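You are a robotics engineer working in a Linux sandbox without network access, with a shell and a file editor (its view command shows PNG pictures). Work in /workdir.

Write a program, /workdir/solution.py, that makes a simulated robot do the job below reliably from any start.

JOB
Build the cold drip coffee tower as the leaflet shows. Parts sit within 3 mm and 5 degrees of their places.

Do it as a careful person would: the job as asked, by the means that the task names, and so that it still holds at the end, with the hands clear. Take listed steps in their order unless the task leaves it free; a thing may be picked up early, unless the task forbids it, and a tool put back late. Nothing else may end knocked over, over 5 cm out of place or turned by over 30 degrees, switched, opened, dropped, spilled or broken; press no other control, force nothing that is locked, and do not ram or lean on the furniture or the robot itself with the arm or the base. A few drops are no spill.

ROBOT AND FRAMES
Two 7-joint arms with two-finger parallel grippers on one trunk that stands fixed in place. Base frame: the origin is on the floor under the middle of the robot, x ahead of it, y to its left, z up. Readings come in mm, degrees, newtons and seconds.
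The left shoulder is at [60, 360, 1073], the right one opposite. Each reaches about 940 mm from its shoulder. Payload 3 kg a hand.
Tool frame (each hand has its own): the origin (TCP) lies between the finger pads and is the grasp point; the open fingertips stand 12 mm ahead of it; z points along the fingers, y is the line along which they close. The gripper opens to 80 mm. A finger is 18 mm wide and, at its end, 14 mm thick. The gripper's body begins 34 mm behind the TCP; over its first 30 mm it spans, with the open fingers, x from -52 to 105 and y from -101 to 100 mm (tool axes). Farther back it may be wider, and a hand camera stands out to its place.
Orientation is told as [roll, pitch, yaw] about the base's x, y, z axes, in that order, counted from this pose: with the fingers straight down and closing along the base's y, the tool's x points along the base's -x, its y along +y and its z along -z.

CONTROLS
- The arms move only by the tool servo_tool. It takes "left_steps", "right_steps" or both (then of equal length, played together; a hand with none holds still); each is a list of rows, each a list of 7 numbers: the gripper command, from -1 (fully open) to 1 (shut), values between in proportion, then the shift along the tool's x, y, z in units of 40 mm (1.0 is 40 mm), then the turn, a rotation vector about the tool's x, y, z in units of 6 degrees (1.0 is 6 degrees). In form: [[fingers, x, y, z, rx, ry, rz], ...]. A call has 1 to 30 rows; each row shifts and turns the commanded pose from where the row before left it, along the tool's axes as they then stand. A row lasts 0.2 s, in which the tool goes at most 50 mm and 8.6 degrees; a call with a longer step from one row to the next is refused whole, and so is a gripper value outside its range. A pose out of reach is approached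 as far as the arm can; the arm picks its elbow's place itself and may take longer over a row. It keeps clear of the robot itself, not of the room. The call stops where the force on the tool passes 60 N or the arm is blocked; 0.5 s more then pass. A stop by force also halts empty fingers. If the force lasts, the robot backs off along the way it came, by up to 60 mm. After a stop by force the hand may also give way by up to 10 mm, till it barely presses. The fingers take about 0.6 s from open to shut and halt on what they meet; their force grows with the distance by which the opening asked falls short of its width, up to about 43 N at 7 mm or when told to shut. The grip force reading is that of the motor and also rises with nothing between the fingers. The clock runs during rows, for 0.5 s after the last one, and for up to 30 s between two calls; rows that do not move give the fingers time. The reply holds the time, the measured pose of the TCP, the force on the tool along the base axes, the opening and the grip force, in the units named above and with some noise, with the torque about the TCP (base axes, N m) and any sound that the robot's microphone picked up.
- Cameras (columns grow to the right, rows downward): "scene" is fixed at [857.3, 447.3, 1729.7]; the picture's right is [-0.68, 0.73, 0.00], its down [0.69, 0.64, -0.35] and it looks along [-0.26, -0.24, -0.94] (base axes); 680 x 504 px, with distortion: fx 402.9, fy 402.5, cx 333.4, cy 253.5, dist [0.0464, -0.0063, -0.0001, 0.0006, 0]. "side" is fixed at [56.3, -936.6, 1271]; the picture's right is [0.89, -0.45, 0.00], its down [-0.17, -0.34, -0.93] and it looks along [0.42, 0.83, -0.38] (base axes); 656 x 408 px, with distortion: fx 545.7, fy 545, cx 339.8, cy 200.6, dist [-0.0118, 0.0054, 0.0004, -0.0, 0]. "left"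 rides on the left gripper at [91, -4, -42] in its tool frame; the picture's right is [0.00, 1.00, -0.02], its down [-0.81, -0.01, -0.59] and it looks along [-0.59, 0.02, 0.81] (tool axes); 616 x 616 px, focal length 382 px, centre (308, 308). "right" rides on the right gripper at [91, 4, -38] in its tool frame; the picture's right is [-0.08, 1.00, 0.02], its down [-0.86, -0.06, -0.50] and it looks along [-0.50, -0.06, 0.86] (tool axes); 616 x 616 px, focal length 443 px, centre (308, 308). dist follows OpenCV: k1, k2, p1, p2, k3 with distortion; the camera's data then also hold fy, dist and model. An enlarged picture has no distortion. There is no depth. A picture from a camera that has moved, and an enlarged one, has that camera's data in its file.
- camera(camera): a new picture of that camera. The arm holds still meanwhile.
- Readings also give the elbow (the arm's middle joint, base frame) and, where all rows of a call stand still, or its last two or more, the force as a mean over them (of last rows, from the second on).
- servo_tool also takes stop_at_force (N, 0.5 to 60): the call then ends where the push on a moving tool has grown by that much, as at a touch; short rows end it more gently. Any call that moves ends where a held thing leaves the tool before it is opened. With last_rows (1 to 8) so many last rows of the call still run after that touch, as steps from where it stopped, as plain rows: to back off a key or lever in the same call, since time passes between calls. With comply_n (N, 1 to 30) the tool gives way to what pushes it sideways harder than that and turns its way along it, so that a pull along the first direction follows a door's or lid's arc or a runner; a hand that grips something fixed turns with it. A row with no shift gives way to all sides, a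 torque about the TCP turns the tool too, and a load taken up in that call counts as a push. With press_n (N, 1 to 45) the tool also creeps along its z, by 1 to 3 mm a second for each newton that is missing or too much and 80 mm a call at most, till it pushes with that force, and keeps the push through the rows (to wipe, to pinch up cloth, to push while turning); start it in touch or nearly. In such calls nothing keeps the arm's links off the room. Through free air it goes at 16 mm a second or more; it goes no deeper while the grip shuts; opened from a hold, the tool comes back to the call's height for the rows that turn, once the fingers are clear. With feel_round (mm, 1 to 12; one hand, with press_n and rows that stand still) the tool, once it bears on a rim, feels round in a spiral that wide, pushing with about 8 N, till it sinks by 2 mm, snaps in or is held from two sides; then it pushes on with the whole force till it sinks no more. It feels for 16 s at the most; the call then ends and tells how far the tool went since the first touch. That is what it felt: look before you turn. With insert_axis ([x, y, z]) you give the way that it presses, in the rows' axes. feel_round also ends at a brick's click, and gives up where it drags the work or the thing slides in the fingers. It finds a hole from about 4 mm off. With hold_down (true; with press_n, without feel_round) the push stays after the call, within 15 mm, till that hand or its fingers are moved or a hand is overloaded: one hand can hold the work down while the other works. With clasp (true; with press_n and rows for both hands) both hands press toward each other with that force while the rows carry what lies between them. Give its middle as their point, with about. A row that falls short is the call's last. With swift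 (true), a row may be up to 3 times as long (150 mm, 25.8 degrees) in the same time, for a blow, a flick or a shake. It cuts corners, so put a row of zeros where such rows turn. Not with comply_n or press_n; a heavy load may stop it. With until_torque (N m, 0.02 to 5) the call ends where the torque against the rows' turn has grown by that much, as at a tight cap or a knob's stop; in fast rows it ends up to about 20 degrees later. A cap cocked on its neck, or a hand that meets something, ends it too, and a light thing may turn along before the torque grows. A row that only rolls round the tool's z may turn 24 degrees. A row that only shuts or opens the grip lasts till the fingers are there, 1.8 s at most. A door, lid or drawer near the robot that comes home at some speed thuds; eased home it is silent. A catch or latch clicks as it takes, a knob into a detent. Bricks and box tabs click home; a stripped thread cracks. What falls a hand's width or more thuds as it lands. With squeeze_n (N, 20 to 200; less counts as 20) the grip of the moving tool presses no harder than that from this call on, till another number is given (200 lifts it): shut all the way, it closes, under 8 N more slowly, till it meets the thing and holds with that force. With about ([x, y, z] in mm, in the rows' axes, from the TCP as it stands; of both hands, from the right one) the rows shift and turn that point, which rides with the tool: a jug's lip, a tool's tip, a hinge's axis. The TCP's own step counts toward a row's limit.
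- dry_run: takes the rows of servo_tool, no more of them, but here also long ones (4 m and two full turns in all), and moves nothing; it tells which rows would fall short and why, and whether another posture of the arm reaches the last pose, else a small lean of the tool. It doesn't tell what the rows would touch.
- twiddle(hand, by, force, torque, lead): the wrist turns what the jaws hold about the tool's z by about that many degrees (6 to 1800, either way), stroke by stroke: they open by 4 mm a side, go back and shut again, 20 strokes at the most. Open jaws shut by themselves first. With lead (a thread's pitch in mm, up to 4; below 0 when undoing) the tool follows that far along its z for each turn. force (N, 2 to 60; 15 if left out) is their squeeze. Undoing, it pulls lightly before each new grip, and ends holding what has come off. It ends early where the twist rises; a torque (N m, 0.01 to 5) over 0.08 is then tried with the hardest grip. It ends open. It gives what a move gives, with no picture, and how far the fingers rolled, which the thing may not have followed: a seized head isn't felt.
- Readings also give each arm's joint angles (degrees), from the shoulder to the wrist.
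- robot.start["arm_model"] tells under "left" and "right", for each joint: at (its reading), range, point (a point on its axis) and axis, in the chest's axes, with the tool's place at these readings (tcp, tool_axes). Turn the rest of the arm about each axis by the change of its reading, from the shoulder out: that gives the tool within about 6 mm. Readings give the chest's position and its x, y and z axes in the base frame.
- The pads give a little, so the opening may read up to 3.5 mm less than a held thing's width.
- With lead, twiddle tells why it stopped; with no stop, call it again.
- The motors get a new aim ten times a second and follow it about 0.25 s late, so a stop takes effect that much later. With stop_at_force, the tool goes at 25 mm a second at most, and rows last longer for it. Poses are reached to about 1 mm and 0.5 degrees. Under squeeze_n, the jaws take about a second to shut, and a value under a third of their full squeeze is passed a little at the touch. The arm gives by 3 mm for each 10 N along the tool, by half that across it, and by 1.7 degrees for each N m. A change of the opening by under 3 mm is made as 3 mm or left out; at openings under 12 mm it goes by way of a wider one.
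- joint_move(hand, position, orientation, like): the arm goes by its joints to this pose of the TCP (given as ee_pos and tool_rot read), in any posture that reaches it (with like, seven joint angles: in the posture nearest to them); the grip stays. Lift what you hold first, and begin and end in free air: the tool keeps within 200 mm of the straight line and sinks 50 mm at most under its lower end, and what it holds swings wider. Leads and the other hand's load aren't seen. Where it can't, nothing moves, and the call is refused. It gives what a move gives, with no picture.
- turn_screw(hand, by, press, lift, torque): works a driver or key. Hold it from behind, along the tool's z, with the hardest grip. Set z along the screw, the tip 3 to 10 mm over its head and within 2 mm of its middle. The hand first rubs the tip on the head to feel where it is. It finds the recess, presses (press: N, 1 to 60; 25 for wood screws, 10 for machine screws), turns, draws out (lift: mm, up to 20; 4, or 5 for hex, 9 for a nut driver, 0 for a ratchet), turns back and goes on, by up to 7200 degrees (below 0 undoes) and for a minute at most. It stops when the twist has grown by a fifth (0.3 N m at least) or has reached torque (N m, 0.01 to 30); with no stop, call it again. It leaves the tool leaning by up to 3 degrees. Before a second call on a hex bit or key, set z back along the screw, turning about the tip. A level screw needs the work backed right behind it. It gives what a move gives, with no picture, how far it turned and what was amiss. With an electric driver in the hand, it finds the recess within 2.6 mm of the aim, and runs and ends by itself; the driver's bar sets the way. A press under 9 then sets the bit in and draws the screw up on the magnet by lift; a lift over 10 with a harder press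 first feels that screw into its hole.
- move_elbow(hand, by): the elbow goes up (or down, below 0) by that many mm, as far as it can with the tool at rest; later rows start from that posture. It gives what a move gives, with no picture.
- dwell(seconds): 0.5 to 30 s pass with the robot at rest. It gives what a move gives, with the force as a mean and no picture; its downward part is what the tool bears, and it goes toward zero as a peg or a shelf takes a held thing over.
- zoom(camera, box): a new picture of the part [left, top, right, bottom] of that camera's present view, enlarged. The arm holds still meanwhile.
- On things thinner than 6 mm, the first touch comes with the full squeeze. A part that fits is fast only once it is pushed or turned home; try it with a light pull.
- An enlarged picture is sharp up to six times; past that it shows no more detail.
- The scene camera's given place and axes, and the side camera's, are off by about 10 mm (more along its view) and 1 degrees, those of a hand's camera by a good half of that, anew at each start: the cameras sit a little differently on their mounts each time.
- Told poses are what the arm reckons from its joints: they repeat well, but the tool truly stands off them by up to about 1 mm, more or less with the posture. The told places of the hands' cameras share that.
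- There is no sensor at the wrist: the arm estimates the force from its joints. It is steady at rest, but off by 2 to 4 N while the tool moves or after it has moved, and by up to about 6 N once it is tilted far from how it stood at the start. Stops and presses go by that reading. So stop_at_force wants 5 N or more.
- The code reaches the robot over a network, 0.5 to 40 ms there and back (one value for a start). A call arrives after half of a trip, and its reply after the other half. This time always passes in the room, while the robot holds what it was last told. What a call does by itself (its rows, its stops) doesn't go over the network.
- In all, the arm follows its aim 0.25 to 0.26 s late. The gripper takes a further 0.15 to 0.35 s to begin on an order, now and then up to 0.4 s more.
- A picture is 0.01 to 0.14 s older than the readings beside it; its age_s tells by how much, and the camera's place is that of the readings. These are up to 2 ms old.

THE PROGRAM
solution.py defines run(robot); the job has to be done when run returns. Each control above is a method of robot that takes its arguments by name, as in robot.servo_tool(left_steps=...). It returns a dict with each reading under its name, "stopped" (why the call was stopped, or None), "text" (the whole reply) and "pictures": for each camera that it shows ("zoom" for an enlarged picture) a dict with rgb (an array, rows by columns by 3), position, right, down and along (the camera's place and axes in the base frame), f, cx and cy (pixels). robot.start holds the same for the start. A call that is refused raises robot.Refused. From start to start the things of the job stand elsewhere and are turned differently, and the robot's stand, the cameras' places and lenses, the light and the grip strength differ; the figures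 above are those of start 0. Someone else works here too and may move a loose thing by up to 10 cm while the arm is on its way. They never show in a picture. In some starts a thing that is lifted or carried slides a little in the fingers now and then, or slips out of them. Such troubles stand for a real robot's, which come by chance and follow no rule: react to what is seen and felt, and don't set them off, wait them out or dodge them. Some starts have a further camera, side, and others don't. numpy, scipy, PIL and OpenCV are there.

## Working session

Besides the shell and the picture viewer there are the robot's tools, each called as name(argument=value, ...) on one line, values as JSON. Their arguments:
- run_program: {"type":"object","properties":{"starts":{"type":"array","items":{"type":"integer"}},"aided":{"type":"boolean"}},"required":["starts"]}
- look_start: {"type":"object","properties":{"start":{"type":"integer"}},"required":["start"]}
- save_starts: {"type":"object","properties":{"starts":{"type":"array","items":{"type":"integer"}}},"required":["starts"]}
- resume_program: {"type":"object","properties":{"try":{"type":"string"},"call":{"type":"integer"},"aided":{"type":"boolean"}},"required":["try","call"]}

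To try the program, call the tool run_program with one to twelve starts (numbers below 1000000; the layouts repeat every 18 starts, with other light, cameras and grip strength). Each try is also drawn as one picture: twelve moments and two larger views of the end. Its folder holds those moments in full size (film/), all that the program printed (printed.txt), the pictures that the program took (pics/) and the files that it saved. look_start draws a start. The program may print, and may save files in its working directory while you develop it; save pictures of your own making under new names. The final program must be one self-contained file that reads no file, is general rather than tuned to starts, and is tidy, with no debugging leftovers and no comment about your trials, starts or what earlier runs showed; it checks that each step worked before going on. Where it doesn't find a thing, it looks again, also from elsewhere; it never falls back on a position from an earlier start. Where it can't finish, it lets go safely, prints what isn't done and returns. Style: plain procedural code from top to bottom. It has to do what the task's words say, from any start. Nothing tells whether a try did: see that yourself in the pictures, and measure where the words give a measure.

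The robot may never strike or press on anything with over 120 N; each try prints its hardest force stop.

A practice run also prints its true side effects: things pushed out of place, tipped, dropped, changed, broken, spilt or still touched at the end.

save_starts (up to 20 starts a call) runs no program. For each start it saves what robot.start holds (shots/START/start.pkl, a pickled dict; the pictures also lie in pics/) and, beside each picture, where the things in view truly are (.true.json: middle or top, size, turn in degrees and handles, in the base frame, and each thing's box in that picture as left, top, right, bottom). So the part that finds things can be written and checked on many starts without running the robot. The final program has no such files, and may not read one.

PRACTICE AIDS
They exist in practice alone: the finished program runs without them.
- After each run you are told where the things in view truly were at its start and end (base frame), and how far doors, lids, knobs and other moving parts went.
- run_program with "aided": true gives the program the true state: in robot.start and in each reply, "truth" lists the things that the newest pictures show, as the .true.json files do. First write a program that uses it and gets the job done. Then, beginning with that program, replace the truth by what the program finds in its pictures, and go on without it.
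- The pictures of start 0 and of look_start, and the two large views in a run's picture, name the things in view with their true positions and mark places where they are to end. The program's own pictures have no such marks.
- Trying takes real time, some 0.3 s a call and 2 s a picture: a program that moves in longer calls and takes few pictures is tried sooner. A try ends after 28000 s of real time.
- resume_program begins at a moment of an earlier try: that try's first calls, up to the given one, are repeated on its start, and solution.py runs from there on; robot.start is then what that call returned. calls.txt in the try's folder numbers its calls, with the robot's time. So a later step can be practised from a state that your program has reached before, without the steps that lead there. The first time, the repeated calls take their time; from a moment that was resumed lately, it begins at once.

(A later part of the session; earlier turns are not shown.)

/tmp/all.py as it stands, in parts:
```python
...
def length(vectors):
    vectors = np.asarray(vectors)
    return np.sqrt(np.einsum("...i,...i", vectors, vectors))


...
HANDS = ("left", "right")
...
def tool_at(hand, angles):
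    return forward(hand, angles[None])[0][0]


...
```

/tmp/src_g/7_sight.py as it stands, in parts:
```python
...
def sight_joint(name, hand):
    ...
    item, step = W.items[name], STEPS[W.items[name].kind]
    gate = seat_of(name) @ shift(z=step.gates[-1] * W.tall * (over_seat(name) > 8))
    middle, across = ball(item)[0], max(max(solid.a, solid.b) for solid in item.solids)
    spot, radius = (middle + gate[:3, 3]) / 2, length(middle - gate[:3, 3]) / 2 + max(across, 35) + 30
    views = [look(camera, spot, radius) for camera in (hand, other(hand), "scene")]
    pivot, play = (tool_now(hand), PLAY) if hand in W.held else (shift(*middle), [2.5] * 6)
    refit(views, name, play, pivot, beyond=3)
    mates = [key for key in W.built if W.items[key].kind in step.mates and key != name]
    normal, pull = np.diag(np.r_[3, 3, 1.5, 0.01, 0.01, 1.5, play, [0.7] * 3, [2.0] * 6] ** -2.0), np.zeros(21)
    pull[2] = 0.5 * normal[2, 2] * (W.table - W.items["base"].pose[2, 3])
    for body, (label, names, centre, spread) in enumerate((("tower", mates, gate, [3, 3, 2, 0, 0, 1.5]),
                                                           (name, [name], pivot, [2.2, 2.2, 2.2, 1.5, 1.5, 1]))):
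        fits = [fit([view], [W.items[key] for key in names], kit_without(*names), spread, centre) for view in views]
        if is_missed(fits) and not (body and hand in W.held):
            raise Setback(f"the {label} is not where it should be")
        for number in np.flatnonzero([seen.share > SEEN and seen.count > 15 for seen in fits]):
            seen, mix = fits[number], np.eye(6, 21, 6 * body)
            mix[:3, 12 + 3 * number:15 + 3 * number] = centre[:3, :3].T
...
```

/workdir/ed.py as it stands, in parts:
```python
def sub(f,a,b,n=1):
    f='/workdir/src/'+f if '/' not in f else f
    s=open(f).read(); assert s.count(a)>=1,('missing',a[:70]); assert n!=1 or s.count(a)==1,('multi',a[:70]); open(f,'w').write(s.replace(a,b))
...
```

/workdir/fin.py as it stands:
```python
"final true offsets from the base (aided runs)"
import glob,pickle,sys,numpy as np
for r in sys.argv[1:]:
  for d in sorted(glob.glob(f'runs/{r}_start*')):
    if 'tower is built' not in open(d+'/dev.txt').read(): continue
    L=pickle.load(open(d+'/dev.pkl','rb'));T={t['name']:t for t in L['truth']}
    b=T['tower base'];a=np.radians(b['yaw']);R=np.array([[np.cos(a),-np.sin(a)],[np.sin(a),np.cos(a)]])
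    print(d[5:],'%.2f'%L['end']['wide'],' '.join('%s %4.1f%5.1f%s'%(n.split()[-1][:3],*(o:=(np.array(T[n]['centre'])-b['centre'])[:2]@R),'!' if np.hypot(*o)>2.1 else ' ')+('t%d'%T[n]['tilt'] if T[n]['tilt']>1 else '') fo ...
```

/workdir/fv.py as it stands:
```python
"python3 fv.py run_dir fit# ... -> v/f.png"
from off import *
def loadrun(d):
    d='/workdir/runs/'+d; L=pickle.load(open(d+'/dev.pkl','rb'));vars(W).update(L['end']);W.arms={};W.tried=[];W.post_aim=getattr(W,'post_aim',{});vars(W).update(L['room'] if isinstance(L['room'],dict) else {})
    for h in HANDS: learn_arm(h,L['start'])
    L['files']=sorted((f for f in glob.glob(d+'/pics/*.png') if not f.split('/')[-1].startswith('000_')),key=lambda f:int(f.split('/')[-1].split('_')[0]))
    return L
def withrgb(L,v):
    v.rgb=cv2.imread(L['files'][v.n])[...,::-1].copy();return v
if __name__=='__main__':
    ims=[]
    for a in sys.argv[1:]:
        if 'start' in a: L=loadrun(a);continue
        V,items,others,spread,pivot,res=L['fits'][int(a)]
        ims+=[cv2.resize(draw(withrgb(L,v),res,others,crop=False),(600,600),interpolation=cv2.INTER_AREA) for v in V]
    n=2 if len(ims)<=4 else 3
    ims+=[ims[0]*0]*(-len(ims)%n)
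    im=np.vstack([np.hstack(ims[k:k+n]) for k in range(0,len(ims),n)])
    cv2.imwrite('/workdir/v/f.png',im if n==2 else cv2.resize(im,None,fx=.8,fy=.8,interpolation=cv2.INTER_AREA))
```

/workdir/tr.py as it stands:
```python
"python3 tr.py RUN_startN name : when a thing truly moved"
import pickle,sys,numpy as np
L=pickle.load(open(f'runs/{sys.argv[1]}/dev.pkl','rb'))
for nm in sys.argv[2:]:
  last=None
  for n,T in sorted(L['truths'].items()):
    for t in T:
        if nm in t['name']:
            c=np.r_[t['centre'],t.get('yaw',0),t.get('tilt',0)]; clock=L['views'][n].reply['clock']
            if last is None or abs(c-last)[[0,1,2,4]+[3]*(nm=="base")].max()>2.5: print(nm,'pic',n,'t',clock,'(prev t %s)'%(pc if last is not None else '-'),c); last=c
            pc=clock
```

```bash
cd /workdir && grep -v "fit#\|check\|opening" runs/033_start129/dev.txt | sed -n '/PICK grounds/,/LIKELIEST#1/p' | cut -c1-200; python3 tr.py 033_start129 "water tank" | head -5; sed -n '/^def peril/,$p' src/4_arms.py; grep -h -B1 -A1 "left the tool" runs/0{15,18,24,25,27,28,29,30,33}_start*/dev.txt | grep -v "^--" | grep -c Setback
```

```text
PICK grounds glass r[2,0,58 t75 ^ w57]1.2 t 424.8 state 10 call 279
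   swing r 429.4 [651. -68. 913.] [  38.   30.   -1.  120. -123.   66.  -85.] dq 1 w 64.7  
   swing r 430.8 [ 588. -144.  916.] [  35.   19.    2.  135. -117.   67.  -55.] dq 0 w 64.7  
   swing r 432.4 [ 575. -249.  865.] [  26.   21.    1.  140. -117.   66.  -17.] dq 1 w 64.7  
   glide r 436.1 pick [ 21.7 -13.4 -34.5] left [ 0.4  0.2 -0.3] 0.4 dF [-0.9 -1.5  0.3] w 64.7 
   glide r 439.0 pick [  7.3  -3.6 -20.2] left [-0.7 -0.3  0.4] 0.3 dF [ 1.2  1.2 -0.2] w 64.7 
   grip grounds glass 57.3 56.2 67.3 True
   glide r 443.8 pick [ 0.  0. 50.] left [ 0.6 -0.3  0.8] 0.4 dF [-1.3 -2.3 -3.4] w 55.4 
PLACE grounds glass r[2,0,58 t75 ^ w57]4.1 t 443.8 state 11 call 290
   ! joint_move 445.2 heard: thud stopped (right hand): the held thing left the tool; the commanded pose is now the measured one
Setback: the grounds glass slipped out of the fingers
   ! joint_move 448.2 heard: crash
   swing r 448.2 [ 643. -319. 1007.] [  19.    6.   -5.  135. -109.   52.  -29.] dq 1 w 0.0  
   swing r 449.4 [ 611. -383. 1042.] [ 15.  -2.  -5. 137. -91.  54. -31.] dq 2 w 0.0  
   swing r 450.5 [ 567. -430. 1063.] [ 12.  -9.  -6. 139. -73.  57. -33.] dq 4 w 0.0  
   swing r 451.7 [ 519. -456. 1077.] [  8. -16.  -7. 141. -55.  59. -34.] dq 2 w 0.0  
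   swing r 452.8 [ 474. -462. 1086.] [  5. -24.  -7. 144. -37.  62. -36.] dq 0 w 0.0  
   swing r 454.0 [ 438. -449. 1098.] [  1. -31.  -8. 146. -19.  65. -38.] dq 0 w 0.0  
   swing r 455.1 [ 412. -424. 1119.] [ -2. -39.  -9. 148.  -1.  67. -40.] dq 0 w 0.0  
   swing r 456.2 [ 395. -394. 1152.] [ -6. -46. -10. 150.  17.  70. -42.] dq 0 w 0.0  
   swing r 457.4 [ 382. -365. 1200.] [ -9. -53. -10. 152.  35.  72. -44.] dq 1 w 0.0  
   swing r 462.4 [ 492. -340. 1089.] [  1. -29.  -6. 151.  39.  45. -42.] dq 0 w 80.0  
   swing r 463.9 [ 537. -294.  946.] [ 10.  -4.  -1. 150.  42.  19. -40.] dq 3 w 80.0  
   LIKELIEST#0 grounds glass ['s90', 'r91'] sh 0.87 n 322 [ 651.7 -222.3  781.1] lean 90 ([650.0, -223.0, 782.0], 90)
   swing r 472.0 [ 570. -253. 1017.] [  8.  -5.   0. 136.  28.  41. -57.] dq 1 w 80.0  
   swing r 473.2 [ 573. -261. 1093.] [  8.  -5.  -1. 122.  13.  64. -73.] dq 1 w 80.0  
   swing r 474.5 [ 645. -254. 1067.] [ 10.  12.  -1. 102.   2.  72. -86.] dq 2 w 80.0  
   swing r 475.9 [ 706. -250. 1021.] [ 13.  29.  -0.  83.  -9.  81. -99.] dq 3 w 80.0  
   LIKELIEST#1 grounds glass ['s90', 'r91', 'r92'] sh 0.76 n 564 [ 650.8 -222.4  782.1] lean 90 ([650.0, -223.0, 782.0], 90)
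PICK grounds glass l[2,0,59 t60 ^ w57]2.1 t 489.1 state 12 call 319
   swing l 492.2 [ 626.  231. 1121.] [ 11.  -2.  -3. 117.  25.  57. -31.] dq 7 w 65.1  
   swing l 493.6 [ 668.  141. 1068.] [ 21.  12.  -2. 106.   9.  53.  -4.] dq 0 w 65.1  
   swing l 495.0 [ 687.   28. 1007.] [30. 26. -1. 95. -6. 49. 24.] dq 2 w 65.1  
   swing l 496.4 [669. -99. 939.] [ 40.  40.  -0.  84. -22.  45.  52.] dq 1 w 65.1  
   swing l 497.7 [ 609. -224.  860.] [ 49.  54.   1.  73. -38.  41.  79.] dq 0 w 65.1  
   glide l 501.6 pick [ 13.6   0.8 -50.8] left [-0.3  0.7 -0.7] 0.1 dF [-0.3  1.6 -0.9] w 65.1 
   glide l 504.9 pick [  4.    1.  -25.5] left [ 0.1 -0.6  1. ] 0.2 dF [ 1.1 -0.4 -0.7] w 65.1 
   grip grounds glass 57.3 56.2 68.0 True
   glide l 509.5 pick [ 0.  0. 50.] left [ 0.  -0.1  0.2] 0.1 dF [-1.2  1.4 -2.2] w 56.2 
PLACE grounds glass l[2,0,59 t60 ^ w57]5.2 t 509.5 state 13 call 332
   swing l 513.9 [ 594. -233.  836.] [ 47.  60.   7.  63. -28.  52.  71.] dq 0 w 56.6  
   swing l 514.9 [ 550. -244.  848.] [ 45.  61.  13.  57. -19.  65.  66.] dq 0 w 56.6  
   swing l 515.9 [ 496. -257.  873.] [ 43.  62.  20.  51. -11.  78.  61.] dq 0 w 56.6  
   swing l 516.9 [ 441. -266.  915.] [42. 63. 26. 46. -2. 91. 55.] dq 0 w 56.6  
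   swing l 518.5 [ 504. -223.  894.] [ 43.  60.  20.  51. -17.  86.  27.] dq 1 w 56.6  
   swing l 519.8 [ 569. -179.  897.] [ 44.  57.  14.  57. -32.  82.  -1.] dq 2 w 56.6  
   swing l 521.2 [ 630. -138.  922.] [ 45.  53.   8.  63. -47.  77. -29.] dq 1 w 56.6  
   swing l 522.6 [ 682. -104.  959.] [ 46.  50.   3.  68. -62.  73. -56.] dq 0 w 56.6  
   swing l 523.9 [661. -61. 966.] [ 44.  37.   1.  89. -69.  63. -55.] dq 0 w 56.6  
   swing l 525.6 [ 728.  -27. 1036.] [ 31.  28.  -1.  96. -94.  21. -72.] dq 2 w 56.6  
   joint [ 0.2 68.6 84.8] -> [ 0.  70.4 85.5] lean 0.3
   glide l 531.8 line_up [ 69.9  -5.9 -68.6] left [-0.6  0.5  0.1] 0.2 dF [-1.2  1.   0.4] w 56.6 
   joint [-0.6 -0.8 16.8] -> [-0.4 -0.9 16.6] lean 0.1
   glide l 541.5 enter [  0.    0.  -11.7] left [ 0.1 -0.1 -1.2] 0.0 dF [0.9 0.8 0.1] w 56.6 
   glide l 542.4 insert [ 0.   0.  -3.1] left [-0.3 -0.2  0. ] 0.0 dF [-0.5  0.5 -0.1] w 56.6 
   glide l 545.1 insert [-0.3 -0.2 -9. ] left [ 0.3 -0.3 -6.3] 0.1 dF [ 0.2 -0.2  2.9] w 56.6 HIT
   joint [0.6 0.4 0.3] -> [0.5 0.8 1.1] lean 0.4
  before release grounds glass off [0.5 0.6 1.1] ang 0.4 ('TRUE err', array([0.2, 0.8, 0.9]), 'tilt', 0, 'foot 124.5')
   glide l 551.4 let_go [-69.1   6.4  49.6] left [-0.   0.6 -0.3] 0.0 dF [-0.9 -1.7 -0.2] w 62.4 
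   joint [0.5 0.8 1.1] -> [0.3 0.7 0.8] lean 0.3
  after release grounds glass off [0.5 0.7 0.8] ang 0.3 ('TRUE err', array([0.2, 0.3, 0.9]), 'tilt', 0, 'foot 124.5')
   swing l 553.8 [ 753.   90. 1062.] [ 27.  22.  -5. 102. -72.  28. -63.] dq 1 w 62.4  
   swing l 555.2 [ 734.  202. 1095.] [ 21.  13.  -5. 108. -44.  36. -62.] dq 2 w 62.4  
   swing l 556.6 [ 681.  277. 1109.] [ 14.   3.  -5. 115. -16.  44. -61.] dq 2 w 62.4  
   swing l 558.0 [ 620.  303. 1128.] [  8.  -6.  -5. 121.  13.  53. -60.] dq 1 w 62.4  
   swing l 559.5 [ 570.  296. 1169.] [  2. -16.  -4. 128.  41.  61. -59.] dq 0 w 62.4  
PICK shower screen r[0,0,35 t15 v w7]1.5 t 559.5 state 14 call 371
   swing r 564.1 [ 469. -372. 1123.] [  0. -32. -10. 146.  22.  59.  -9.] dq 0 w 15.6  
   swing r 565.7 [ 547. -337. 1029.] [  9. -11.  -8. 139.   9.  45.  27.] dq 0 w 15.6  
   swing r 567.2 [ 594. -258.  911.] [ 19.  11.  -7. 132.  -4.  31.  62.] dq 1 w 15.6  
   swing r 568.5 [ 700. -330.  867.] [ 17.  30. -13. 112. -13.  33.  77.] dq 2 w 15.6  
   glide r 572.3 pick [  3.2  -7.1 -52.7] left [ 0.3 -0.1 -0.8] 0.2 dF [-0.6 -0.1  1.1] w 15.6 
   glide r 575.3 pick [-2.9  7.  51.9] left [ 0.4  0.4 -0.2] 0.1 dF [ 0.3 -1.7 -1.3] w 15.6 
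Setback: the shower screen is not where it was
   swing r 578.5 [ 554. -243.  900.] [ 21.   8.  -7. 139.  -6.  28.  66.] dq 2 w 15.6  
   swing r 580.1 [ 524. -325. 1014.] [ 11. -13.  -8. 144.   8.  43.  29.] dq 2 w 15.6  
   swing r 581.7 [ 461. -366. 1111.] [  1. -33.  -9. 148.  22.  58.  -7.] dq 0 w 15.6  
   swing r 583.3 [ 382. -365. 1200.] [ -9. -53. -10. 152.  35.  72. -44.] dq 1 w 15.6  
   swing r 588.3 [ 477. -390. 1180.] [ -3. -30.  -8. 134.  17.  70. -66.] dq 1 w 80.0  
   swing r 589.7 [ 591. -382. 1131.] [  3.  -6.  -5. 116.  -1.  68. -88.] dq 1 w 80.0  
   swing r 591.1 [ 700. -336. 1044.] [   8.   18.   -1.   98.  -19.   66. -110.] dq 0 w 80.0  
   swing r 592.0 [ 717. -329.  967.] [   8.   26.   -2.   99.  -20.   59. -107.] dq 0 w 80.0  
   LIKELIEST#2 shower screen ['s114', 'r115'] sh 0.57 n 158 [ 682.5 -259.   768.3] lean 0 ([686.0, -255.0, 769.0], 0)
   swing r 595.6 [ 677. -287.  932.] [ 15.  19.  -7. 117. -11.  37. -88.] dq 1 w 80.0  
   swing r 596.9 [ 625. -274.  914.] [ 22.  13. -13. 135.  -1.  15. -69.] dq 1 w 80.0  
   swing r 598.1 [ 558. -291.  909.] [ 29.   6. -18. 153.   8.  -7. -50.] dq 2 w 80.0  
   LIKELIEST#3 shower screen ['s114', 'r115', 'r116'] sh 0.65 n 279 [ 681.4 -258.5  771.6] lean 4 ([686.0, -255.0, 769.0], 0)
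PICK shower screen r[0,0,35 t15 v w7]3.1 t 599.2 state 15 call 404
   swing r 604.5 [ 602. -291.  894.] [ 24.  13. -15. 141.   9.   7. -71.] dq 2 w 16.0  
   swing r 605.7 [ 637. -286.  880.] [ 17.  19.  -9. 128.  12.  22. -93.] dq 1 w 16.0  
   swing r 606.9 [ 664. -277.  871.] [   9.   26.   -3.  116.   14.   37. -114.] dq 1 w 16.0  
   swing r 608.2 [ 685. -268.  871.] [   2.   32.    4.  103.   16.   52. -136.] dq 2 w 16.0  
   glide r 612.0 pick [  1.6   8.5 -53.5] left [ 0.3 -0.6  0.3] 0.2 dF [ 1.2 -0.2  1.4] w 16.0 
   glide r 615.3 pick [  0.1   1.2 -25.4] left [ 0.1  0.1 -0.2] 0.5 dF [-0.8  0.5 -0.3] w 16.0 
   grip shower screen 7.4 5.9 68.0 True
   glide r 620.1 pick [ 0.  0. 50.] left [ 0.2 -0.   0.3] 0.1 dF [-0.1 -0.6 -2. ] w 5.9 
PLACE shower screen r[0,0,35 t15 v w7]3.9 t 620.1 state 16 call 416
   swing r 621.5 [ 726. -292.  923.] [  -2.   32.    5.   96.   14.   56. -115.] dq 1 w 5.9  
   swing r 622.8 [ 751. -325. 1012.] [ -4.  28.   4.  89.  14.  63. -96.] dq 1 w 5.9  
   swing r 624.2 [ 759. -359. 1104.] [ -6.  24.   3.  83.  14.  69. -77.] dq 0 w 5.9  
   swing r 625.4 [ 793. -209. 1105.] [  6.  32.   4.  70.  10.  69. -56.] dq 1 w 5.9  
   swing r 626.6 [ 788.  -50. 1105.] [ 18.  40.   5.  58.   5.  69. -35.] dq 1 w 5.9  
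   joint [-17.9   9.9 130.5] -> [-15.9  10.1 128.2] lean 2.4
   glide r 632.9 line_up [  10.    15.7 -102.4] left [-0.2 -0.2 -0.5] 0.2 dF [-1.7 -0.9 -1. ] w 5.9 
   joint [ 0.2 -0.2 26.2] -> [ 0.4 -0.7 26.2] lean 0.5
   glide r 643.0 enter [  0.    0.  -11.1] left [-1.   0.2  0.6] 0.0 dF [-0.3  1.7  0. ] w 5.9 
   glide r 644.4 insert [  0.    0.  -10.2] left [-0.   0.1  0.1] 0.0 dF [ 0.4 -1.1 -0.2] w 5.9 
   glide r 646.9 insert [-0.   0.1 -8.9] left [-0.2 -0.1 -6.8] 0.1 dF [-0.6  0.2  2.6] w 5.9 HIT
   joint [-0.1 -0.5  0.8] -> [ 0.1 -0.2  0.5] lean 0.5
  before release shower screen off [ 0.  -0.3  0.5] ang 0.5 ('TRUE err', array([ 0.6,  0.9, -0.1]), 'tilt', 1, 'foot 166.5')
   glide r 652.8 let_go [-15.  -15.   87.1] left [-0.2 -0.5 -0.5] 0.0 dF [ 1.  -0.2 -2.2] w 12.9 
   joint [ 0.1 -0.2  0.5] -> [ 0.1 -0.6  0.8] lean 0.8
  after release shower screen off [ 0.3 -0.8  0.8] ang 0.8 ('TRUE err', array([1.4, 0.7, 0.7]), 'tilt', 0, 'foot 166.5')
   swing r 655.3 [ 723. -181. 1161.] [ 12.  15.   1.  90.  11.  63. -37.] dq 3 w 12.9  
   swing r 657.4 [ 618. -289. 1217.] [  5.  -8.  -3. 111.  19.  66. -39.] dq 2 w 12.9  
   swing r 659.5 [ 495. -355. 1228.] [ -2. -31.  -7. 131.  27.  69. -42.] dq 2 w 12.9  
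   swing r 660.9 [ 382. -365. 1199.] [ -9. -53. -10. 152.  35.  72. -44.] dq 1 w 12.9  
PICK dark shelf l[-52,2,15 t45 ^ w64]3.6 t 660.9 state 17 call 450
   swing l 663.9 [ 641.  260. 1114.] [  3.  -0.  -2. 119.  46.  56. -28.] dq 0 w 72.2  
   swing l 665.4 [ 698.  221. 1038.] [  4.  15.   1. 110.  51.  51.   3.] dq 1 w 72.2  
   swing l 666.8 [737. 179. 946.] [  5.  30.   4. 101.  57.  47.  33.] dq 1 w 72.2  
   swing l 668.3 [754. 141. 839.] [ 6. 45.  7. 92. 62. 42. 64.] dq 0 w 72.2  
   glide l 672.1 pick [  3.3 -18.9 -47.4] left [1.1 0.2 1. ] 0.2 dF [ 0.4 -0.8 -0.7] w 72.2 
   glide l 675.2 pick [  2.1  -5.2 -22.3] left [-0.6  0.3 -0.9] 0.5 dF [ 0.7 -0.7  0.2] w 72.2 
   grip dark shelf 64.4 63.6 67.8 True
   glide l 680.5 pick [ 0.  0. 50.] left [-0.4 -0.1  0.5] 0.1 dF [ 0.1 -0.8 -0.1] w 63.6 
PLACE dark shelf l[-52,2,15 t45 ^ w64]2.7 t 680.5 state 18 call 462
   swing l 682.0 [719. 160. 850.] [  4.  39.   8. 101.  59.  40.  48.] dq 0 w 63.6  
   swing l 683.2 [668. 202. 875.] [  1.  28.   9. 114.  56.  40.  30.] dq 0 w 63.6  
   swing l 685.6 [690. 128. 948.] [ 12.  24.   6. 109.  23.  36. -19.] dq 1 w 63.6  
   swing l 687.5 [ 698.   33. 1050.] [ 24.  20.   4. 103. -10.  32. -68.] dq 2 w 63.6  
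   swing l 689.7 [ 737.  -80. 1122.] [  34.   30.    1.   83.  -41.   33. -122.] dq 1 w 63.6  
   joint [  0.   56.6 110. ] -> [  1.2  56.  109.4] lean 0.5
   glide l 696.2 line_up [ 56.1  -5.4 -83.2] left [ 0.3 -0.4  0.6] 0.3 dF [2.8 1.6 1.3] w 63.6 
   joint [ 0.3  0.1 25.2] -> [ 0.1  0.3 24.7] lean 0.1
   glide l 706.8 enter [  0.    0.  -12.3] left [-0.4 -0.1 -1.3] 0.0 dF [-1.3 -1.2 -0.3] w 63.6 
   glide l 708.3 insert [  0.   0. -12.] left [ 0.7  0.1 -0.2] 0.0 dF [ 0.3 -0.2  0.1] w 63.6 
   glide l 711.3 insert [ 0.7  0.1 -9.2] left [-0.2  1.1 -6. ] 0.0 dF [-1.3  0.   1.4] w 63.6 HIT
   joint [-1.1 -0.7  0. ] -> [ 0.2 -0.5  0.2] lean 0.3
  before release dark shelf off [ 0.2 -0.5  0.2] ang 0.3 ('TRUE err', array([0.1, 0.6, 0.5]), 'tilt', 0, 'foot 218.5')
   glide l 717.4 let_go [-56.3   3.6  66.7] left [-0.4  1.2 -0.5] 0.0 dF [ 1.1 -0.8  0.4] w 69.4 
   joint [ 0.2 -0.5  0.2] -> [ 0.3 -0.5 -0.1] lean 0.1
  after release dark shelf off [ 0.3 -0.5 -0.1] ang 0.2 ('TRUE err', array([ 0.1,  0.8, -0.2]), 'tilt', 0, 'foot 218.5')
   swing l 720.8 [ 741.   63. 1109.] [  26.   20.   -1.   95.  -24.   38. -102.] dq 2 w 69.4  
   swing l 722.0 [ 700.  181. 1125.] [ 18.   8.  -2. 106.  -2.  46. -88.] dq 2 w 69.4  
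   swing l 723.3 [ 636.  256. 1143.] [ 10.  -4.  -3. 117.  19.  53. -73.] dq 0 w 69.4  
   swing l 725.2 [ 570.  296. 1168.] [  2. -16.  -4. 128.  41.  61. -59.] dq 1 w 69.4  
PICK water tank r[-1,0,87 t30 v w65]0.5 t 725.2 state 19 call 496
   swing r 729.0 [ 497. -332. 1146.] [ -5. -28.  -2. 141.  37.  60. -69.] dq 1 w 73.7  
   swing r 730.5 [ 590. -251. 1043.] [ -2.  -3.   7. 130.  39.  49. -95.] dq 2 w 73.7  
   swing r 732.1 [ 680. -216.  915.] [   1.   23.    9.  115.   42.   37. -100.] dq 1 w 73.7  
   glide r 735.3 pick [0. 0. 0.] left [-0.1  0.1  0. ] 0.0 dF [-0.1  0.1 -0.1] w 73.7 
Setback: the water tank is not where it was
   swing r 738.4 [ 604. -219. 1007.] [  2.   2.   8. 130.  42.  41. -89.] dq 0 w 73.7  
   swing r 740.0 [ 512. -321. 1134.] [ -4. -25.  -1. 141.  39.  57. -67.] dq 0 w 73.7  
   swing r 741.5 [ 382. -365. 1199.] [ -9. -53. -10. 152.  35.  72. -44.] dq 1 w 73.7  
   swing r 747.2 [ 472. -355. 1185.] [ -4. -31.  -7. 137.  30.  71. -44.] dq 0 w 80.0  
   swing r 748.6 [ 567. -310. 1132.] [  0.  -9.  -2. 121.  24.  70. -44.] dq 0 w 80.0  
   swing r 750.0 [ 642. -240. 1039.] [  5.  13.   2. 106.  19.  69. -44.] dq 0 w 80.0  
   swing r 751.8 [ 680. -277.  966.] [  2.  26.   1.  96.  16.  71. -51.] dq 0 w 80.0  
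   LIKELIEST#4 water tank ['s151', 'r152'] sh 0.14 n 107 [ 816.9  -24.7 1053.9] lean 8 ([-7218.0, -9009.0, -59997.0], 89)
   swing r 759.8 [ 751. -201. 1089.] [  7.  26.   4.  82.  11.  67. -88.] dq 1 w 80.0  
   swing r 761.4 [ 781. -123. 1235.] [  12.   25.    7.   68.    5.   64. -125.] dq 2 w 80.0  
   LIKELIEST#5 water tank ['s151', 'r152', 'r153'] sh 0.17 n 372 [ 801.2  -35.3 1047.3] lean 1 ([-7218.0, -9009.0, -59997.0], 89)
   swing r 770.1 [ 731. -120. 1143.] [ 11.  15.   8.  96.   9.  45. -84.] dq 3 w 80.0  
   swing r 771.8 [ 645. -151. 1048.] [ 11.   5.   8. 125.  14.  27. -42.] dq 1 w 80.0  
   swing r 773.4 [ 528. -217.  959.] [ 12.  -5.   7. 153.  19.   8.  -1.] dq 1 w 80.0  
   LIKELIEST#6 water tank ['s151', 'r152', 'r153', 'r154'] sh 0.17 n 398 [ 802.1  -35.1 1046.6] lean 3 ([-7218.0, -9009.0, -59997.0], 89)
   swing r 783.0 [ 614. -124. 1086.] [ 16.  -1.   7. 126.  10.  32.   2.] dq 3 w 80.0  
   swing r 784.5 [ 649.  -79. 1233.] [20.  3.  6. 98.  0. 56.  6.] dq 5 w 80.0  
   LIKELIEST#7 water tank ['s151', 'r154', 'r155'] sh 0.17 n 101 [ 450.9 -159.6  801.8] lean 0 ([-7218.0, -9009.0, -59997.0], 89)
   swing r 793.1 [ 580. -232. 1242.] [  7. -16.   4. 116.  12.  61. -11.] dq 2 w 80.0  
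   swing r 794.4 [ 480. -331. 1229.] [ -1. -35.  -3. 134.  23.  67. -27.] dq 1 w 80.0  
   swing r 795.6 [ 382. -365. 1199.] [ -9. -53. -10. 152.  35.  72. -44.] dq 1 w 80.0  
   swing l 797.2 [ 553.  286. 1066.] [  8.  -7.  -2. 128.  10.  61. -40.] dq 0 w 79.6  
   swing l 798.7 [ 553.  286. 1000.] [ 14.   1.   0. 128. -21.  61. -20.] dq 3 w 79.6  
   swing l 800.1 [575. 262. 959.] [ 20.   9.   3. 128. -52.  62.  -1.] dq 3 w 79.6  
   swing l 801.7 [599. 192. 924.] [ 26.  18.   5. 128. -83.  62.  18.] dq 2 w 79.6  
   swing l 803.1 [590.  78. 880.] [  32.   26.    8.  128. -114.   62.   37.] dq 0 w 79.6  
   LIKELIEST#8 water tank ['s151', 'r154', 'r155', 'l156'] sh 0.18 n 106 [ 447.7 -157.6  801.4] lean 6 ([-7218.0, -9009.0, -59997.0], 89)
   swing l 811.5 [598. 192. 925.] [ 26.  18.   6. 128. -83.  62.  18.] dq 1 w 79.6  
   swing l 812.9 [574. 262. 959.] [ 20.   9.   3. 128. -52.  62.  -1.] dq 3 w 79.6  
   swing l 814.4 [ 553.  286. 1000.] [ 14.   1.   1. 128. -21.  61. -20.] dq 3 w 79.6  
   swing l 815.8 [ 553.  287. 1066.] [  8.  -7.  -2. 128.  10.  61. -40.] dq 0 w 79.6  
   swing l 817.3 [ 570.  297. 1169.] [  2. -16.  -4. 128.  41.  61. -59.] dq 1 w 79.6  
   swing r 819.7 [ 401. -342. 1037.] [-11. -24. -14. 158.  55.  77. -39.] dq 1 w 80.0  
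   swing r 821.3 [ 367. -328.  897.] [-13.   5. -17. 163.  75.  82. -34.] dq 2 w 80.0  
   LIKELIEST#9 water tank ['s151', 'l156', 'r157'] sh 0.15 n 286 [963.6  97.5 802. ] lean 0 ([-7218.0, -9009.0, -59997.0], 89)
   swing r 829.7 [ 401. -341. 1039.] [-10. -24. -15. 158.  55.  77. -39.] dq 1 w 80.0  
   swing r 831.2 [ 381. -365. 1200.] [ -9. -53. -10. 152.  35.  72. -44.] dq 1 w 80.0  
   swing l 832.7 [ 640.  317. 1138.] [  3.  -3.  -5. 116.  28.  57. -78.] dq 0 w 79.6  
   swing l 834.6 [ 710.  332. 1099.] [  4.  10.  -4. 104.  15.  54. -97.] dq 0 w 79.6  
   swing l 835.8 [ 776.  340. 1054.] [   5.   24.   -3.   93.    2.   50. -117.] dq 0 w 79.6  
   swing l 836.9 [ 834.  340. 1000.] [   5.   37.   -3.   81.  -11.   46. -136.] dq 0 w 79.6  
   LIKELIEST#10 water tank ['s151', 'l156', 'r157', 'l158'] sh 0.15 n 288 [963.4  97.8 802.3] lean 1 ([-7218.0, -9009.0, -59997.0], 89)
water tank pic 0 t 6.4 (prev t -) [ 684. -198.  802. -170.    0.]
water tank pic 87 t 459.5 (prev t 436.1) [-7.2180e+03 -9.0090e+03 -5.9997e+04  6.0000e+00  8.9000e+01]
def peril(middles):
    """The cost of holding a part where it would fall far, or miss the table, if it slipped."""
    return np.maximum(70 - on_floor_plan(W.inward, middles), 0) / 45 + (middles[..., 2] - W.table) / 250


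def judge_paths(hand, paths, openings, obstacles):
    """The cost of each short path of tool poses (inf if blocked or out of reach) and the joint angles at its end."""
    costs, ends = np.zeros(len(paths)), np.zeros((len(paths), 7))
    shoulder = apply(W.arms[hand].chest, W.arms[hand].points[:1])
    costs[(length(paths[..., :3, 3] - 207 * paths[..., :3, 2] - shoulder) > 806).any(axis=1)] = np.inf
    for tools in paths.swapaxes(0, 1):
        live = np.flatnonzero(np.isfinite(costs))
        if not len(live):
            return costs, ends
        body, fingers = hand_spheres(hand, tools[live], openings[live])
        gap = np.minimum(gaps(np.hstack([body, fingers]), obstacles), heights(body) - 3)
        costs[live] = np.maximum(costs[live], tightness(np.where(heights(fingers) > 0, gap, 0), 0.5) + trespass(body))
    angles, worst = postures(hand, paths[live, 0], 3)
    for tools in paths[live].swapaxes(0, 1):
        before = angles
        angles, strains = solve(hand, np.repeat(tools, 3, axis=0), angles)
        links = arm_spheres(hand, angles)
        cramp = tightness(np.minimum(gaps(links, obstacles), heights(links)), 10) + trespass(links)
        worst = np.maximum(worst, strains + cramp + (abs(angles - before).max(axis=1) / 30) ** 2)
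    best = 3 * np.arange(len(live)) + worst.reshape(-1, 3).argmin(axis=1)
    costs[live], ends[live] = costs[live] + worst[best], angles[best]
    return costs, ends


def judge_postures(hand, angles, obstacles):
    """For each posture, the least gap round the arm and what it holds, and any other cost of passing through it."""
    tools = forward(hand, angles)[0]
    spheres, cost = [*hand_spheres(hand, tools, W.reply[hand + "_gripper_width"]), arm_spheres(hand, angles)], 0.0
    if hand in W.held:
        item, poses = W.items[W.held[hand].name], tools @ inverse(W.held[hand].pose)
        spheres.append(carried(poses, spheres_in([moved(item, np.eye(4))])))
        tipping = (lean(poses) / (12 if item.kind == "grounds glass" else 45)) ** 2 * item.solids[0].round
        cost = np.minimum(tipping, 8) + peril(spheres[-1][..., :3].mean(axis=1))
    spheres = np.hstack(spheres)
    return np.minimum(gaps(spheres, obstacles), heights(spheres)), cost + trespass(spheres)


def stages(hand, first, last, obstacles):
    """The arm strays from the line of a long move, so a leg is cut the shorter the closer it passes to things."""
    gap = judge_postures(hand, np.linspace(first, last, 30), obstacles)[0].min()
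    return np.linspace(first, last, int(span(first, last) / max(gap, 15)) + 2)[1:]


def find_route(hand, goal, obstacles):
    """Postures through which the arm gets to the goal posture in straight, free moves. Empty if none is found."""
    ends = np.array([angles_now(hand), goal])
    shares = W.random.uniform(-0.15, 1.15, (200, 1)).clip(0, 1)
    between = ends[0] + shares * (ends[1] - ends[0])
    tools, (start, end) = forward(hand, between)[0], forward(hand, ends)[0]
    tools[:, :3, 3] = start[:3, 3] + shares * (end[:3, 3] - start[:3, 3])
    tools[:, :3, 3] += W.random.normal((-50, 0, 80), (75, 80, 80), (200, 3)) * W.random.uniform(0.2, 1.6, (200, 1))
    if hand in W.held and W.items[W.held[hand].name].solids[0].round:
        upright = Rotation.from_rotvec(np.cross((tools @ inverse(W.held[hand].pose))[:, :3, 2], UP))
        tools[:, :3, :3] = upright.as_matrix() @ tools[:, :3, :3]
    nodes = np.vstack([ends, solve(hand, tools, between)[0]])
    shortfalls = 6 - judge_postures(hand, ends, obstacles)[0]

    def risk_of(angles):
        """A gap may be narrow only close to an end at which it is so already."""
        gap, cost = judge_postures(hand, angles, obstacles)
        allowance = np.maximum(shortfalls - length(angles[:, None] - ends) * (0.5 + shortfalls.clip(0) / 30), 0)
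        return cost + 3 * tightness(gap + allowance.max(axis=1), 3)

    risks = risk_of(nodes)
    given = min(risks[:2].max(), 12.0)
    risks = np.r_[0, 0, np.maximum(risks[2:] - given / 2, 0)]
    spans = span(nodes[:, None], nodes)
    costs, checked = 0.4 + spans / 100 + np.maximum.outer(risks, risks), np.zeros(spans.shape, bool)
    for _ in range(250):
        previous = dijkstra(costs, indices=1, return_predecessors=True)[1]
        if previous[0] < 0:
            break
        route = [0]
        while route[-1] != 1:
            route.append(previous[route[-1]])
        legs = [leg for leg in zip(route, route[1:]) if not checked[leg]]
        if not legs:
            return [stop for a, b in zip(route, route[1:]) for stop in stages(hand, nodes[a], nodes[b], obstacles)]
        for a, b in legs:
            leg = np.linspace(nodes[a], nodes[b], int(spans[a, b] / 2.5) + 3)
            risk = risk_of(leg)
            peak = max(risk.max() - max(min(risk[k], 12.0) * (node < 2) for k, node in ((0, a), (-1, b))), 0)
            costs[a, b] = costs[b, a] = 0.4 + spans[a, b] / 100 * (1 + risk.mean()) + 2 * peak
            checked[a, b] = checked[b, a] = True
            # Legs that pass close to the worst of this one are likely to be bad as well.
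            to_worst = span(nodes, np.average(leg, axis=0, weights=np.clip(risk, 0.1, 20) ** 4))
            costs += ~checked * min(peak / 4, 1) * np.exp((spans - np.add.outer(to_worst, to_worst)) / 4)
        costs[~checked] *= 1.02
    return []


17
```

```bash
cd /workdir && export OMP_NUM_THREADS=1 && cat > sl.py <<'E'
"slip statistics"
from fv import *
for d in sorted(glob.glob('runs/0[1-9]*_start*')):
    try: T=open(d+'/dev.txt').read()
    except: continue
    if 'slipped' not in T or d[5:8]<(sys.argv[1:] or ['0'])[0]: continue
    try: L=loadrun(d[5:])
    except Exception as e: continue
    names=[l[13:-27] for l in T.split('\n') if 'slipped' in l]
    P=L['path'];j=0
    for i,p in enumerate(P):
        if len(p)>4 and isinstance(p[-1],str) and 'left the tool' in p[-1]:
            h=0 if 'left hand' in p[-1] else 1
            k=i-1
            while abs(P[k-1][3][h]-P[k][3][h])<2.5 or P[k][0]!='servo_tool': k-=1
            z=lambda n:tool_at(HANDS[h],P[n][2][h])[:3,3]
            print(d[5:],names[j] if j<len(names) else '?',p[0][:5],'dt %.1f'%(p[1]-P[k][1]),'calls',i-k,'dz %.0f dxy %.0f'%(z(i)[2]-z(k)[2],length((z(i)-z(k))[:2])),'thud' in p[-1], 'crash' in p[-1]+P[i+1][-1],[P[n][3][h] for n in range(max(k,i-4),i+1)]);j+=1
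E
python3 sl.py; grep -l "has slid" runs/0{24,25,27,28,29,33}_start*/dev.txt | wc -l;  ls -d runs/0{24,25,27,28,29,33}_start* | wc -l
```

```text
015_start4 first upright joint dt 486.3 calls 367 dz 382 dxy 162 True False [65.8, 65.8, 65.8, 65.6, 30.4]
015_start9 first upright servo dt 2.3 calls 1 dz 36 dxy 1 False False [50.6, 40.5]
015_start9 carafe joint dt 5.1 calls 2 dz 175 dxy 115 True False [40.7, 40.7, 0.0]
024_start30 second upright servo dt 1.9 calls 1 dz 29 dxy 1 False False [52.1, 19.1]
024_start4 tank lid joint dt 6.2 calls 3 dz 340 dxy 162 True False [67.1, 67.1, 67.1, 25.3]
025_start36 tank lid joint dt 4.6 calls 2 dz 149 dxy 34 True False [55.2, 55.2, 14.0]
025_start45 carafe joint dt 4.6 calls 2 dz 91 dxy 81 False False [42.9, 42.9, 1.2]
025_start45 carafe servo dt 2.8 calls 1 dz 46 dxy 1 False False [40.5, 0.0]
025_start46 shower screen joint dt 4.8 calls 2 dz 276 dxy 373 False False [5.9, 5.9, 0.0]
025_start48 first upright servo dt 2.0 calls 1 dz 31 dxy 0 False False [52.4, 42.4]
027_start45 first upright servo dt 2.7 calls 1 dz 45 dxy 1 True False [50.4, 40.5]
027_start48 first upright joint dt 4.3 calls 2 dz 52 dxy 22 True False [52.4, 52.4, 4.8]
027_start64 carafe servo dt 2.1 calls 1 dz 33 dxy 2 False False [42.5, 0.0]
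028_start79 dark shelf joint dt 4.6 calls 2 dz 198 dxy 37 True False [62.0, 62.0, 37.6]
028_start80 drip valve servo dt 1.4 calls 1 dz 20 dxy 1 False False [11.5, 0.0]
029_start104 grounds glass joint dt 5.5 calls 3 dz 165 dxy 178 False False [49.9, 49.9, 49.9, 0.0]
030_start111 carafe joint dt 4.6 calls 2 dz 77 dxy 65 False False [49.7, 49.7, 10.1]
033_start129 grounds glass joint dt 4.5 calls 2 dz 151 dxy 56 True False [56.2, 55.4, 8.6]
8
72
```

```bash
cd /workdir; python3 sm.py 033 115 116 117 118 119 120 121 122 123 127 132 | cut -c1-330 | sed 's/table [0-9.]* //'; python3 fin.py 033; for s in 119 127; do grep "release first" runs/033_start$s/dev.txt | cut -c1-150; done
```

```text
115 wide 1.033 tall 1.070  | drival l2.1 _l1.4 | firupr l3.1 =l1.2 | secupr l1.1 =l1.0 | car r0.4 =r2.7 x1 | palshe l0.9 >r1.5 =r3.5 | grogla r0.4 =r1.8 | shoscr r12.1 =r4.0 | darshe l1.4 =l0.4 | wattan r0.4 =r0.2 | drival l1.3 =l1.6 | tanlid r0.9 =r1.8 x1 
    **The tower is built.
116 wide 1.064 tall 0.999  | drival l2.2 _l0.9 | firupr l1.7 =l0.7 | secupr l2.6 =l1.0 | car r1.2 =r3.2 x1 | palshe l1.8 >r2.3 =r2.9 | grogla l0.8 =l1.2 | shoscr l0.4 =l3.6 | darshe l1.7 =l0.4 | wattan l0.4 =l0.1 | drival l1.2 =l1.7 | tanlid r1.4 =r2.2 x1 
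    **The tower is built.
117 wide 0.854 tall 0.954  | car r1.3 _r0.3 | darshe l3.1 _l1.8 | firupr l1.2 =l0.8 | secupr l2.3 =l1.6 | car r2.4 =r9.1 x1 | palshe l1.4 >r1.8 =r3.4 | grogla l0.7 =l3.0 | shoscr l0.8 =l3.8 | darshe r0.6 =r0.6 | wattan r0.4 =r0.4 | drival r0.5 =r0.8 | tanlid r1.2 =r1.7 x1 
    **The tower is built.
118 wide 0.895 tall 0.977  | grogla r2.8 _r0.6 | firupr l1.3 >r2.2 >l1.8 =l2.0 <servo_tool 301.7 the left tool went since the first touch: [-2.1, -0.9, -20.7] stopped in row 5 (left han> x1 | secupr l1.5 >r1.9 =r1.8 | car r2.0 =r6.3 x1 | palshe l1.5 >r3.5 =r3.6 | grogla l0.5 =l3.2 | shoscr l0.8 =l4.0 | darshe l1.3 =l
    **The tower is built.
119 wide 0.896 tall 0.912  | car l0.9 _l0.3 | firupr l2.5 =l1.2 <servo_tool 210.8 the left tool went since the first touch: [0.9, -3.1, -19.1] stopped in row 5 (left hand> x1 
    **Setback: the first upright sits askew l0.7 =l0.7 | secupr l2.9 =l2.2 | car l0.7 =l4.8 x1 | palshe r1.4 >l1.8 =l2.9 | grogla l0.4 =l1.8 | shoscr l0.8 =l4.0 | darshe l2.1 =l1.7 | wattan l0.4 =l0.2 | drival l0.4 =l0.9 | tanlid l3.2 =l1.7 x1 
    **The tower is built.
120 wide 0.879 tall 0.871  | car r1.1 _r0.7 | firupr l1.8 >r1.7 =r1.1 | secupr l2.0 =l1.7 | car l0.9 
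    **Setback: the carafe is not where it was r1.5 =r5.6 x1 | palshe l5.0 =l4.6 | grogla l0.8 =l1.8 | shoscr r4.1 =r4.2 | darshe l1.8 =l2.1 | wattan l0.5 =l0.2 | drival r0.5 =r1.3 | tanlid r1.1 =r2.0 
    **The tower is built.
121 wide 1.084 tall 1.085  | firupr l1.8 =l1.4 | secupr l0.9 =l0.7 <servo_tool 203.6 the left tool went since the first touch: [0.1, 0.4, -21.5] stopped in row 5 (left hand)> x1 | car r1.0 =r3.2 x1 | palshe r1.0 >l1.2 =l2.6 | grogla r2.0 >l4.4 =l4.0 | shoscr l4.9 _l0.4 l0.5 =l4.0 | darshe l2.2 =l2.1 | wattan l0.4 
    **Setback: the water tank is not where it was l0.3 =l0.2 | drival l0.5 =l1.0 | tanlid r1.0 =r2.1 x1 
    **The tower is built.
122 wide 0.940 tall 0.884  | firupr l1.4 
    **Setback: the first upright is not where it was l1.5 =l1.5 <servo_tool 218.2 the left tool went since the first touch: [-2.8, 2.6, -0.6]> x1 | secupr l5.8 =l2.4 | car l1.4 =l3.7 x1 | palshe l3.1 =l5.0 | grogla l1.3 =l1.5 
    **Setback: the grounds glass has slid in the fingers =l1.0 | shoscr r2.7 =r4.1 | darshe l1.1 =l0.3 | wattan l0.3 =l0.1 | drival r1.1 =r1.1 | tanlid r0.7 =r1.9 x1 
    **The tower is built.
123 wide 0.995 tall 1.035  | firupr l1.5 =l0.7 | secupr l1.6 =l2.1 | car l1.8 =l2.9 x1 | palshe l3.9 >r1.9 >l1.4 =l2.5 | grogla l0.2 =l1.6 | shoscr l0.5 
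    **Setback: the shower screen is not where it was l0.4 =l3.7 | darshe l1.0 =l0.2 | wattan l0.4 =l0.2 | drival l0.5 =l0.7 | tanlid l0.6 =l1.6 x1 
    **The tower is built.
127 wide 0.896 tall 0.907  | shoscr r27.8 _r2.2 | firupr l1.4 =l1.9 <servo_tool 225.9 the left tool went since the first touch: [0.8, 3.6, -19.1] stopped in row 5 (left hand)> x1 
    **Setback: the first upright sits askew l0.9 =l0.9 | secupr l2.4 =l1.9 | car l2.2 =l4.7 x1 | palshe l2.2 =l3.3 | grogla l0.4 =l1.7 | shoscr l0.7 =l4.0 | darshe l2.8 =l1.0 | wattan l0.6 =l0.2 | drival r0.7 =r1.4 | tanlid r1.4 =r2.1 x1 
    **The tower is built.
132 wide 1.009 tall 1.039  | firupr l1.3 >r1.7 =r1.4 | secupr r1.0 >l1.6 =l1.0 | car l0.6 =l3.0 x1 | palshe l1.1 >r1.1 =r2.9 | grogla l1.3 =l1.5 | shoscr l0.8 =l3.7 | darshe l2.5 =l0.4 | wattan l0.9 =l0.2 | drival l0.4 =l0.8 | tanlid l0.4 =l1.6 x1 
    **The tower is built.
033_start115 1.03 car -0.3 -1.0  she  0.0  0.0  gla  1.0 -0.3  scr  2.2  0.4! she -1.2 -0.7  tan -0.3 -1.0  val -0.3 -1.0  lid -0.6 -1.9 
033_start116 1.06 car -0.1  1.0  she -0.1  1.0  gla -0.1  1.0  scr  0.0  0.0  she  0.9  1.1  tan  0.9  1.1  val  0.9  1.1  lid -0.2  2.0 
033_start117 0.85 car  0.0  0.0  she  0.9 -1.1  gla -0.1 -1.0  scr -0.2 -2.0  she  1.0 -0.1  tan  1.0 -0.1  val  1.0 -0.1  lid  2.0 -0.2 
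033_start118 0.90 car  0.0  0.0  she -1.0 -0.2  gla  0.0  0.0  scr  0.2 -1.0  she  0.0  0.0  tan  1.2 -0.8  val  0.2 -1.0  lid  1.2 -0.8 
033_start119 0.90 car  0.0  0.0  she  0.0  0.0  gla  0.6  0.8  scr -0.2  1.4  she -0.6 -0.8  tan -0.8  0.6  val -0.8  0.6  lid -1.4 -0.2 
033_start120 0.88 car  0.0  1.0  she -1.0  1.0  gla -1.0  1.0  scr  0.0  2.0  she  0.0  0.0  tan -0.0 -1.0  val -0.0 -1.0  lid -0.0 -1.0 
033_start121 1.08 car -0.1 -1.0  she  0.0  0.0  gla  0.0  0.0  scr  1.1  0.9  she  0.0  0.0  tan -0.1 -1.0  val -0.1 -1.0  lid  0.0  0.0 
033_start122 0.94 car -0.4 -0.9  she  0.9 -0.4  gla  0.9 -0.4  scr  0.4  0.9  she  0.0  0.0  tan  1.3  0.6  val  1.3  0.6  lid  0.4  0.9 
033_start123 1.00 car  0.0  0.0  she -0.1 -1.0  gla -0.1 -1.0  scr  0.9 -1.1  she -0.1 -1.0  tan  0.9 -1.1  val  0.9 -1.1  lid  1.0 -0.1 
033_start127 0.90 car -1.3 -0.6  she  0.0  0.0  gla  0.3  0.9  scr  0.3  0.9  she  0.0  0.0  tan -0.9  0.3  val -0.9  0.3  lid -0.6  1.3 
033_start132 1.01 car  1.1  0.9  she  1.0 -0.1  gla  0.0  0.0  scr  0.0  0.0  she  1.0 -0.1  tan  1.0 -0.1  val  0.9 -1.1  lid  0.9 -1.1 
  before release first upright off [-0.1 -1.2 -2.9] ang 0.6 ('TRUE err', array([ 0.9, -0.2,  1.1]), 'tilt', 0, 'foot 7.7')
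  after release first upright off [ 2.1 -0.4 -4. ] ang 0.1 ('TRUE err', array([0.5, 0.6, 0.5]), 'tilt', 0, 'foot 7.7')
  before release first upright off [0.3 0.1 0.3] ang 0.2 ('TRUE err', array([0.3, 0.6, 2.1]), 'tilt', 0, 'foot 7.7')
  after release first upright off [0.3 0.3 0.1] ang 0.2 ('TRUE err', array([0.5, 0.7, 1.4]), 'tilt', 0, 'foot 7.7')
  before release first upright off [ 1.2  0.7 -3.3] ang 0.7 ('TRUE err', array([ 0. ,  0.2, -2.1]), 'tilt', 0, 'foot 7.7')
  after release first upright off [ 1.9  0.5 -3.3] ang 0.5 ('TRUE err', array([-0.2,  0.4, -1.9]), 'tilt', 0, 'foot 7.7')
  before release first upright off [0.7 0.  0.4] ang 0.3 ('TRUE err', array([0.2, 0.7, 0.2]), 'tilt', 0, 'foot 7.7')
  after release first upright off [ 0.4 -0.3  0.2] ang 0.3 ('TRUE err', array([ 0.1,  0.7, -0.1]), 'tilt', 0, 'foot 7.7')
```

```bash
cd /workdir && export OMP_NUM_THREADS=1 && R=$(cd runs; ls -d 027_start{37,63,65} 028_start{66,76,77} 029_start{101,107,109} 033_start{118,119,121,122,127,132}); (python3 t5.py $R > /tmp/a0.txt) & sleep 8; cp src/7_sight.py /tmp/7.bak; python3 - <<'E'
from ed import *
sub('7_sight.py','np.r_[3, 3, 1.5, 0.01','np.r_[2, 2, 0.7, 0.01')
sub('7_sight.py','pull[2] = 0.5 * normal','pull[2] = normal')
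E
python3 t5.py $R > /tmp/a1.txt; wait; paste <(cut -d' ' -f1-9 /tmp/a0.txt | head -15) <(cut -d' ' -f1-10 /tmp/a1.txt| head -15) | sed 's/[a-z]*#[0-9]* //g'; paste <(tail -9 /tmp/a0.txt| sed 's/mean.*rms//') <(tail -9 /tmp/a1.txt | sed 's/.*rms//')
```

```text
37 [ 0.9 3.1 -1.3] [-1. 	37 [ 0.8 3.1 -1.2] [-1.  2.6
63 [-3.1 1.3 1.4] [ 0.9 -0.4	63 [-3.  1.3 1.3] [ 0.9 -0.4
65 [ 3. -3.3 -5.1] [ 0.4	65 [ 2.1 -3.2 -2.8] [-0.  0.1
66 [-1.5 2.5 3.2] [-1.  0.4	66 [-1.3 2.2 2.5] [-1.  0.3 1.4]
76 [-0.8 -1.  1.2] [-1. 	76 [-0.8 -1.  1.1] [-1.  1.4
77 [ 0.6 0.3 -0.6] [-1.7 -2.8	77 [ 0.7 0.3 -0.4] [-0.7 -2. -1.
101 [-0.9 2.4 -0.6] [-0.6 -0.5 0.2]	101 [-0.9 2.4 -0.5] [-0.7 -0.6 0.3] car#78
107 [2.9 4.1 1. ] [-1.3 -2.3	107 [2.8 4.1 0.9] [-1.5 -2.6 -1.4] car#94
109 [ 0.9 1.6 -2.1] [-0.4 0.4	109 [ 0.7 1.5 -1.8] [-0.4 0.4 -0.7]
118 [1.4 2.6 1.2] [0.6 1.2 1.2]	118 [1.3 2.6 1.1] [0.6 1.2 1.2] car#92
119 [-0.8 -3.2 -0.7] [-0.7 0. 	119 [-1. -3.2 -0.4] [-0.7 0.1 0.6] car#158
121 [-0.3 0.1 0.3] [-0.2 0.1 0.	121 [-0.3 0.1 0.4] [-0.2 0.1 0.1] car#75
122 [ 2.1 1.4 -0.5] [ 0.4	122 [ 2.1 1.5 -0.3] [ 0.5 -0.6
127 [ 2.3 2.6 -1.8] [-0.8 -0.3	127 [ 1.9 2.3 -1.4] [-0.8 -0.2 0.3]
132 [ 0. -0.6 2.5] [-0.1 -0.2	132 [ 0.3 -0.8 1.6] [-0.2 -0.1 0.6]
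upright  [1.36 1.89 1.63]	 [1.24 1.81 1.19]
carafe  [0.43 0.73 1.37]	 [0.41 0.73 1.31]
pale shelf  [0.37 0.45 0.51]	 [0.38 0.47 0.46]
grounds glass  [0.6  0.55 0.49]	 [0.59 0.54 0.48]
shower screen  [0.74 0.78 0.71]	 [0.78 0.83 0.67]
dark shelf  [0.73 0.61 0.54]	 [0.73 0.6  0.5 ]
water tank  [0.74 0.96 0.45]	 [0.73 0.96 0.44]
drip valve  [0.43 0.64 0.95]	 [0.44 0.64 0.8 ]
tank lid  [0.62 0.5  0.96]	 [0.62 0.5  0.9 ]
```

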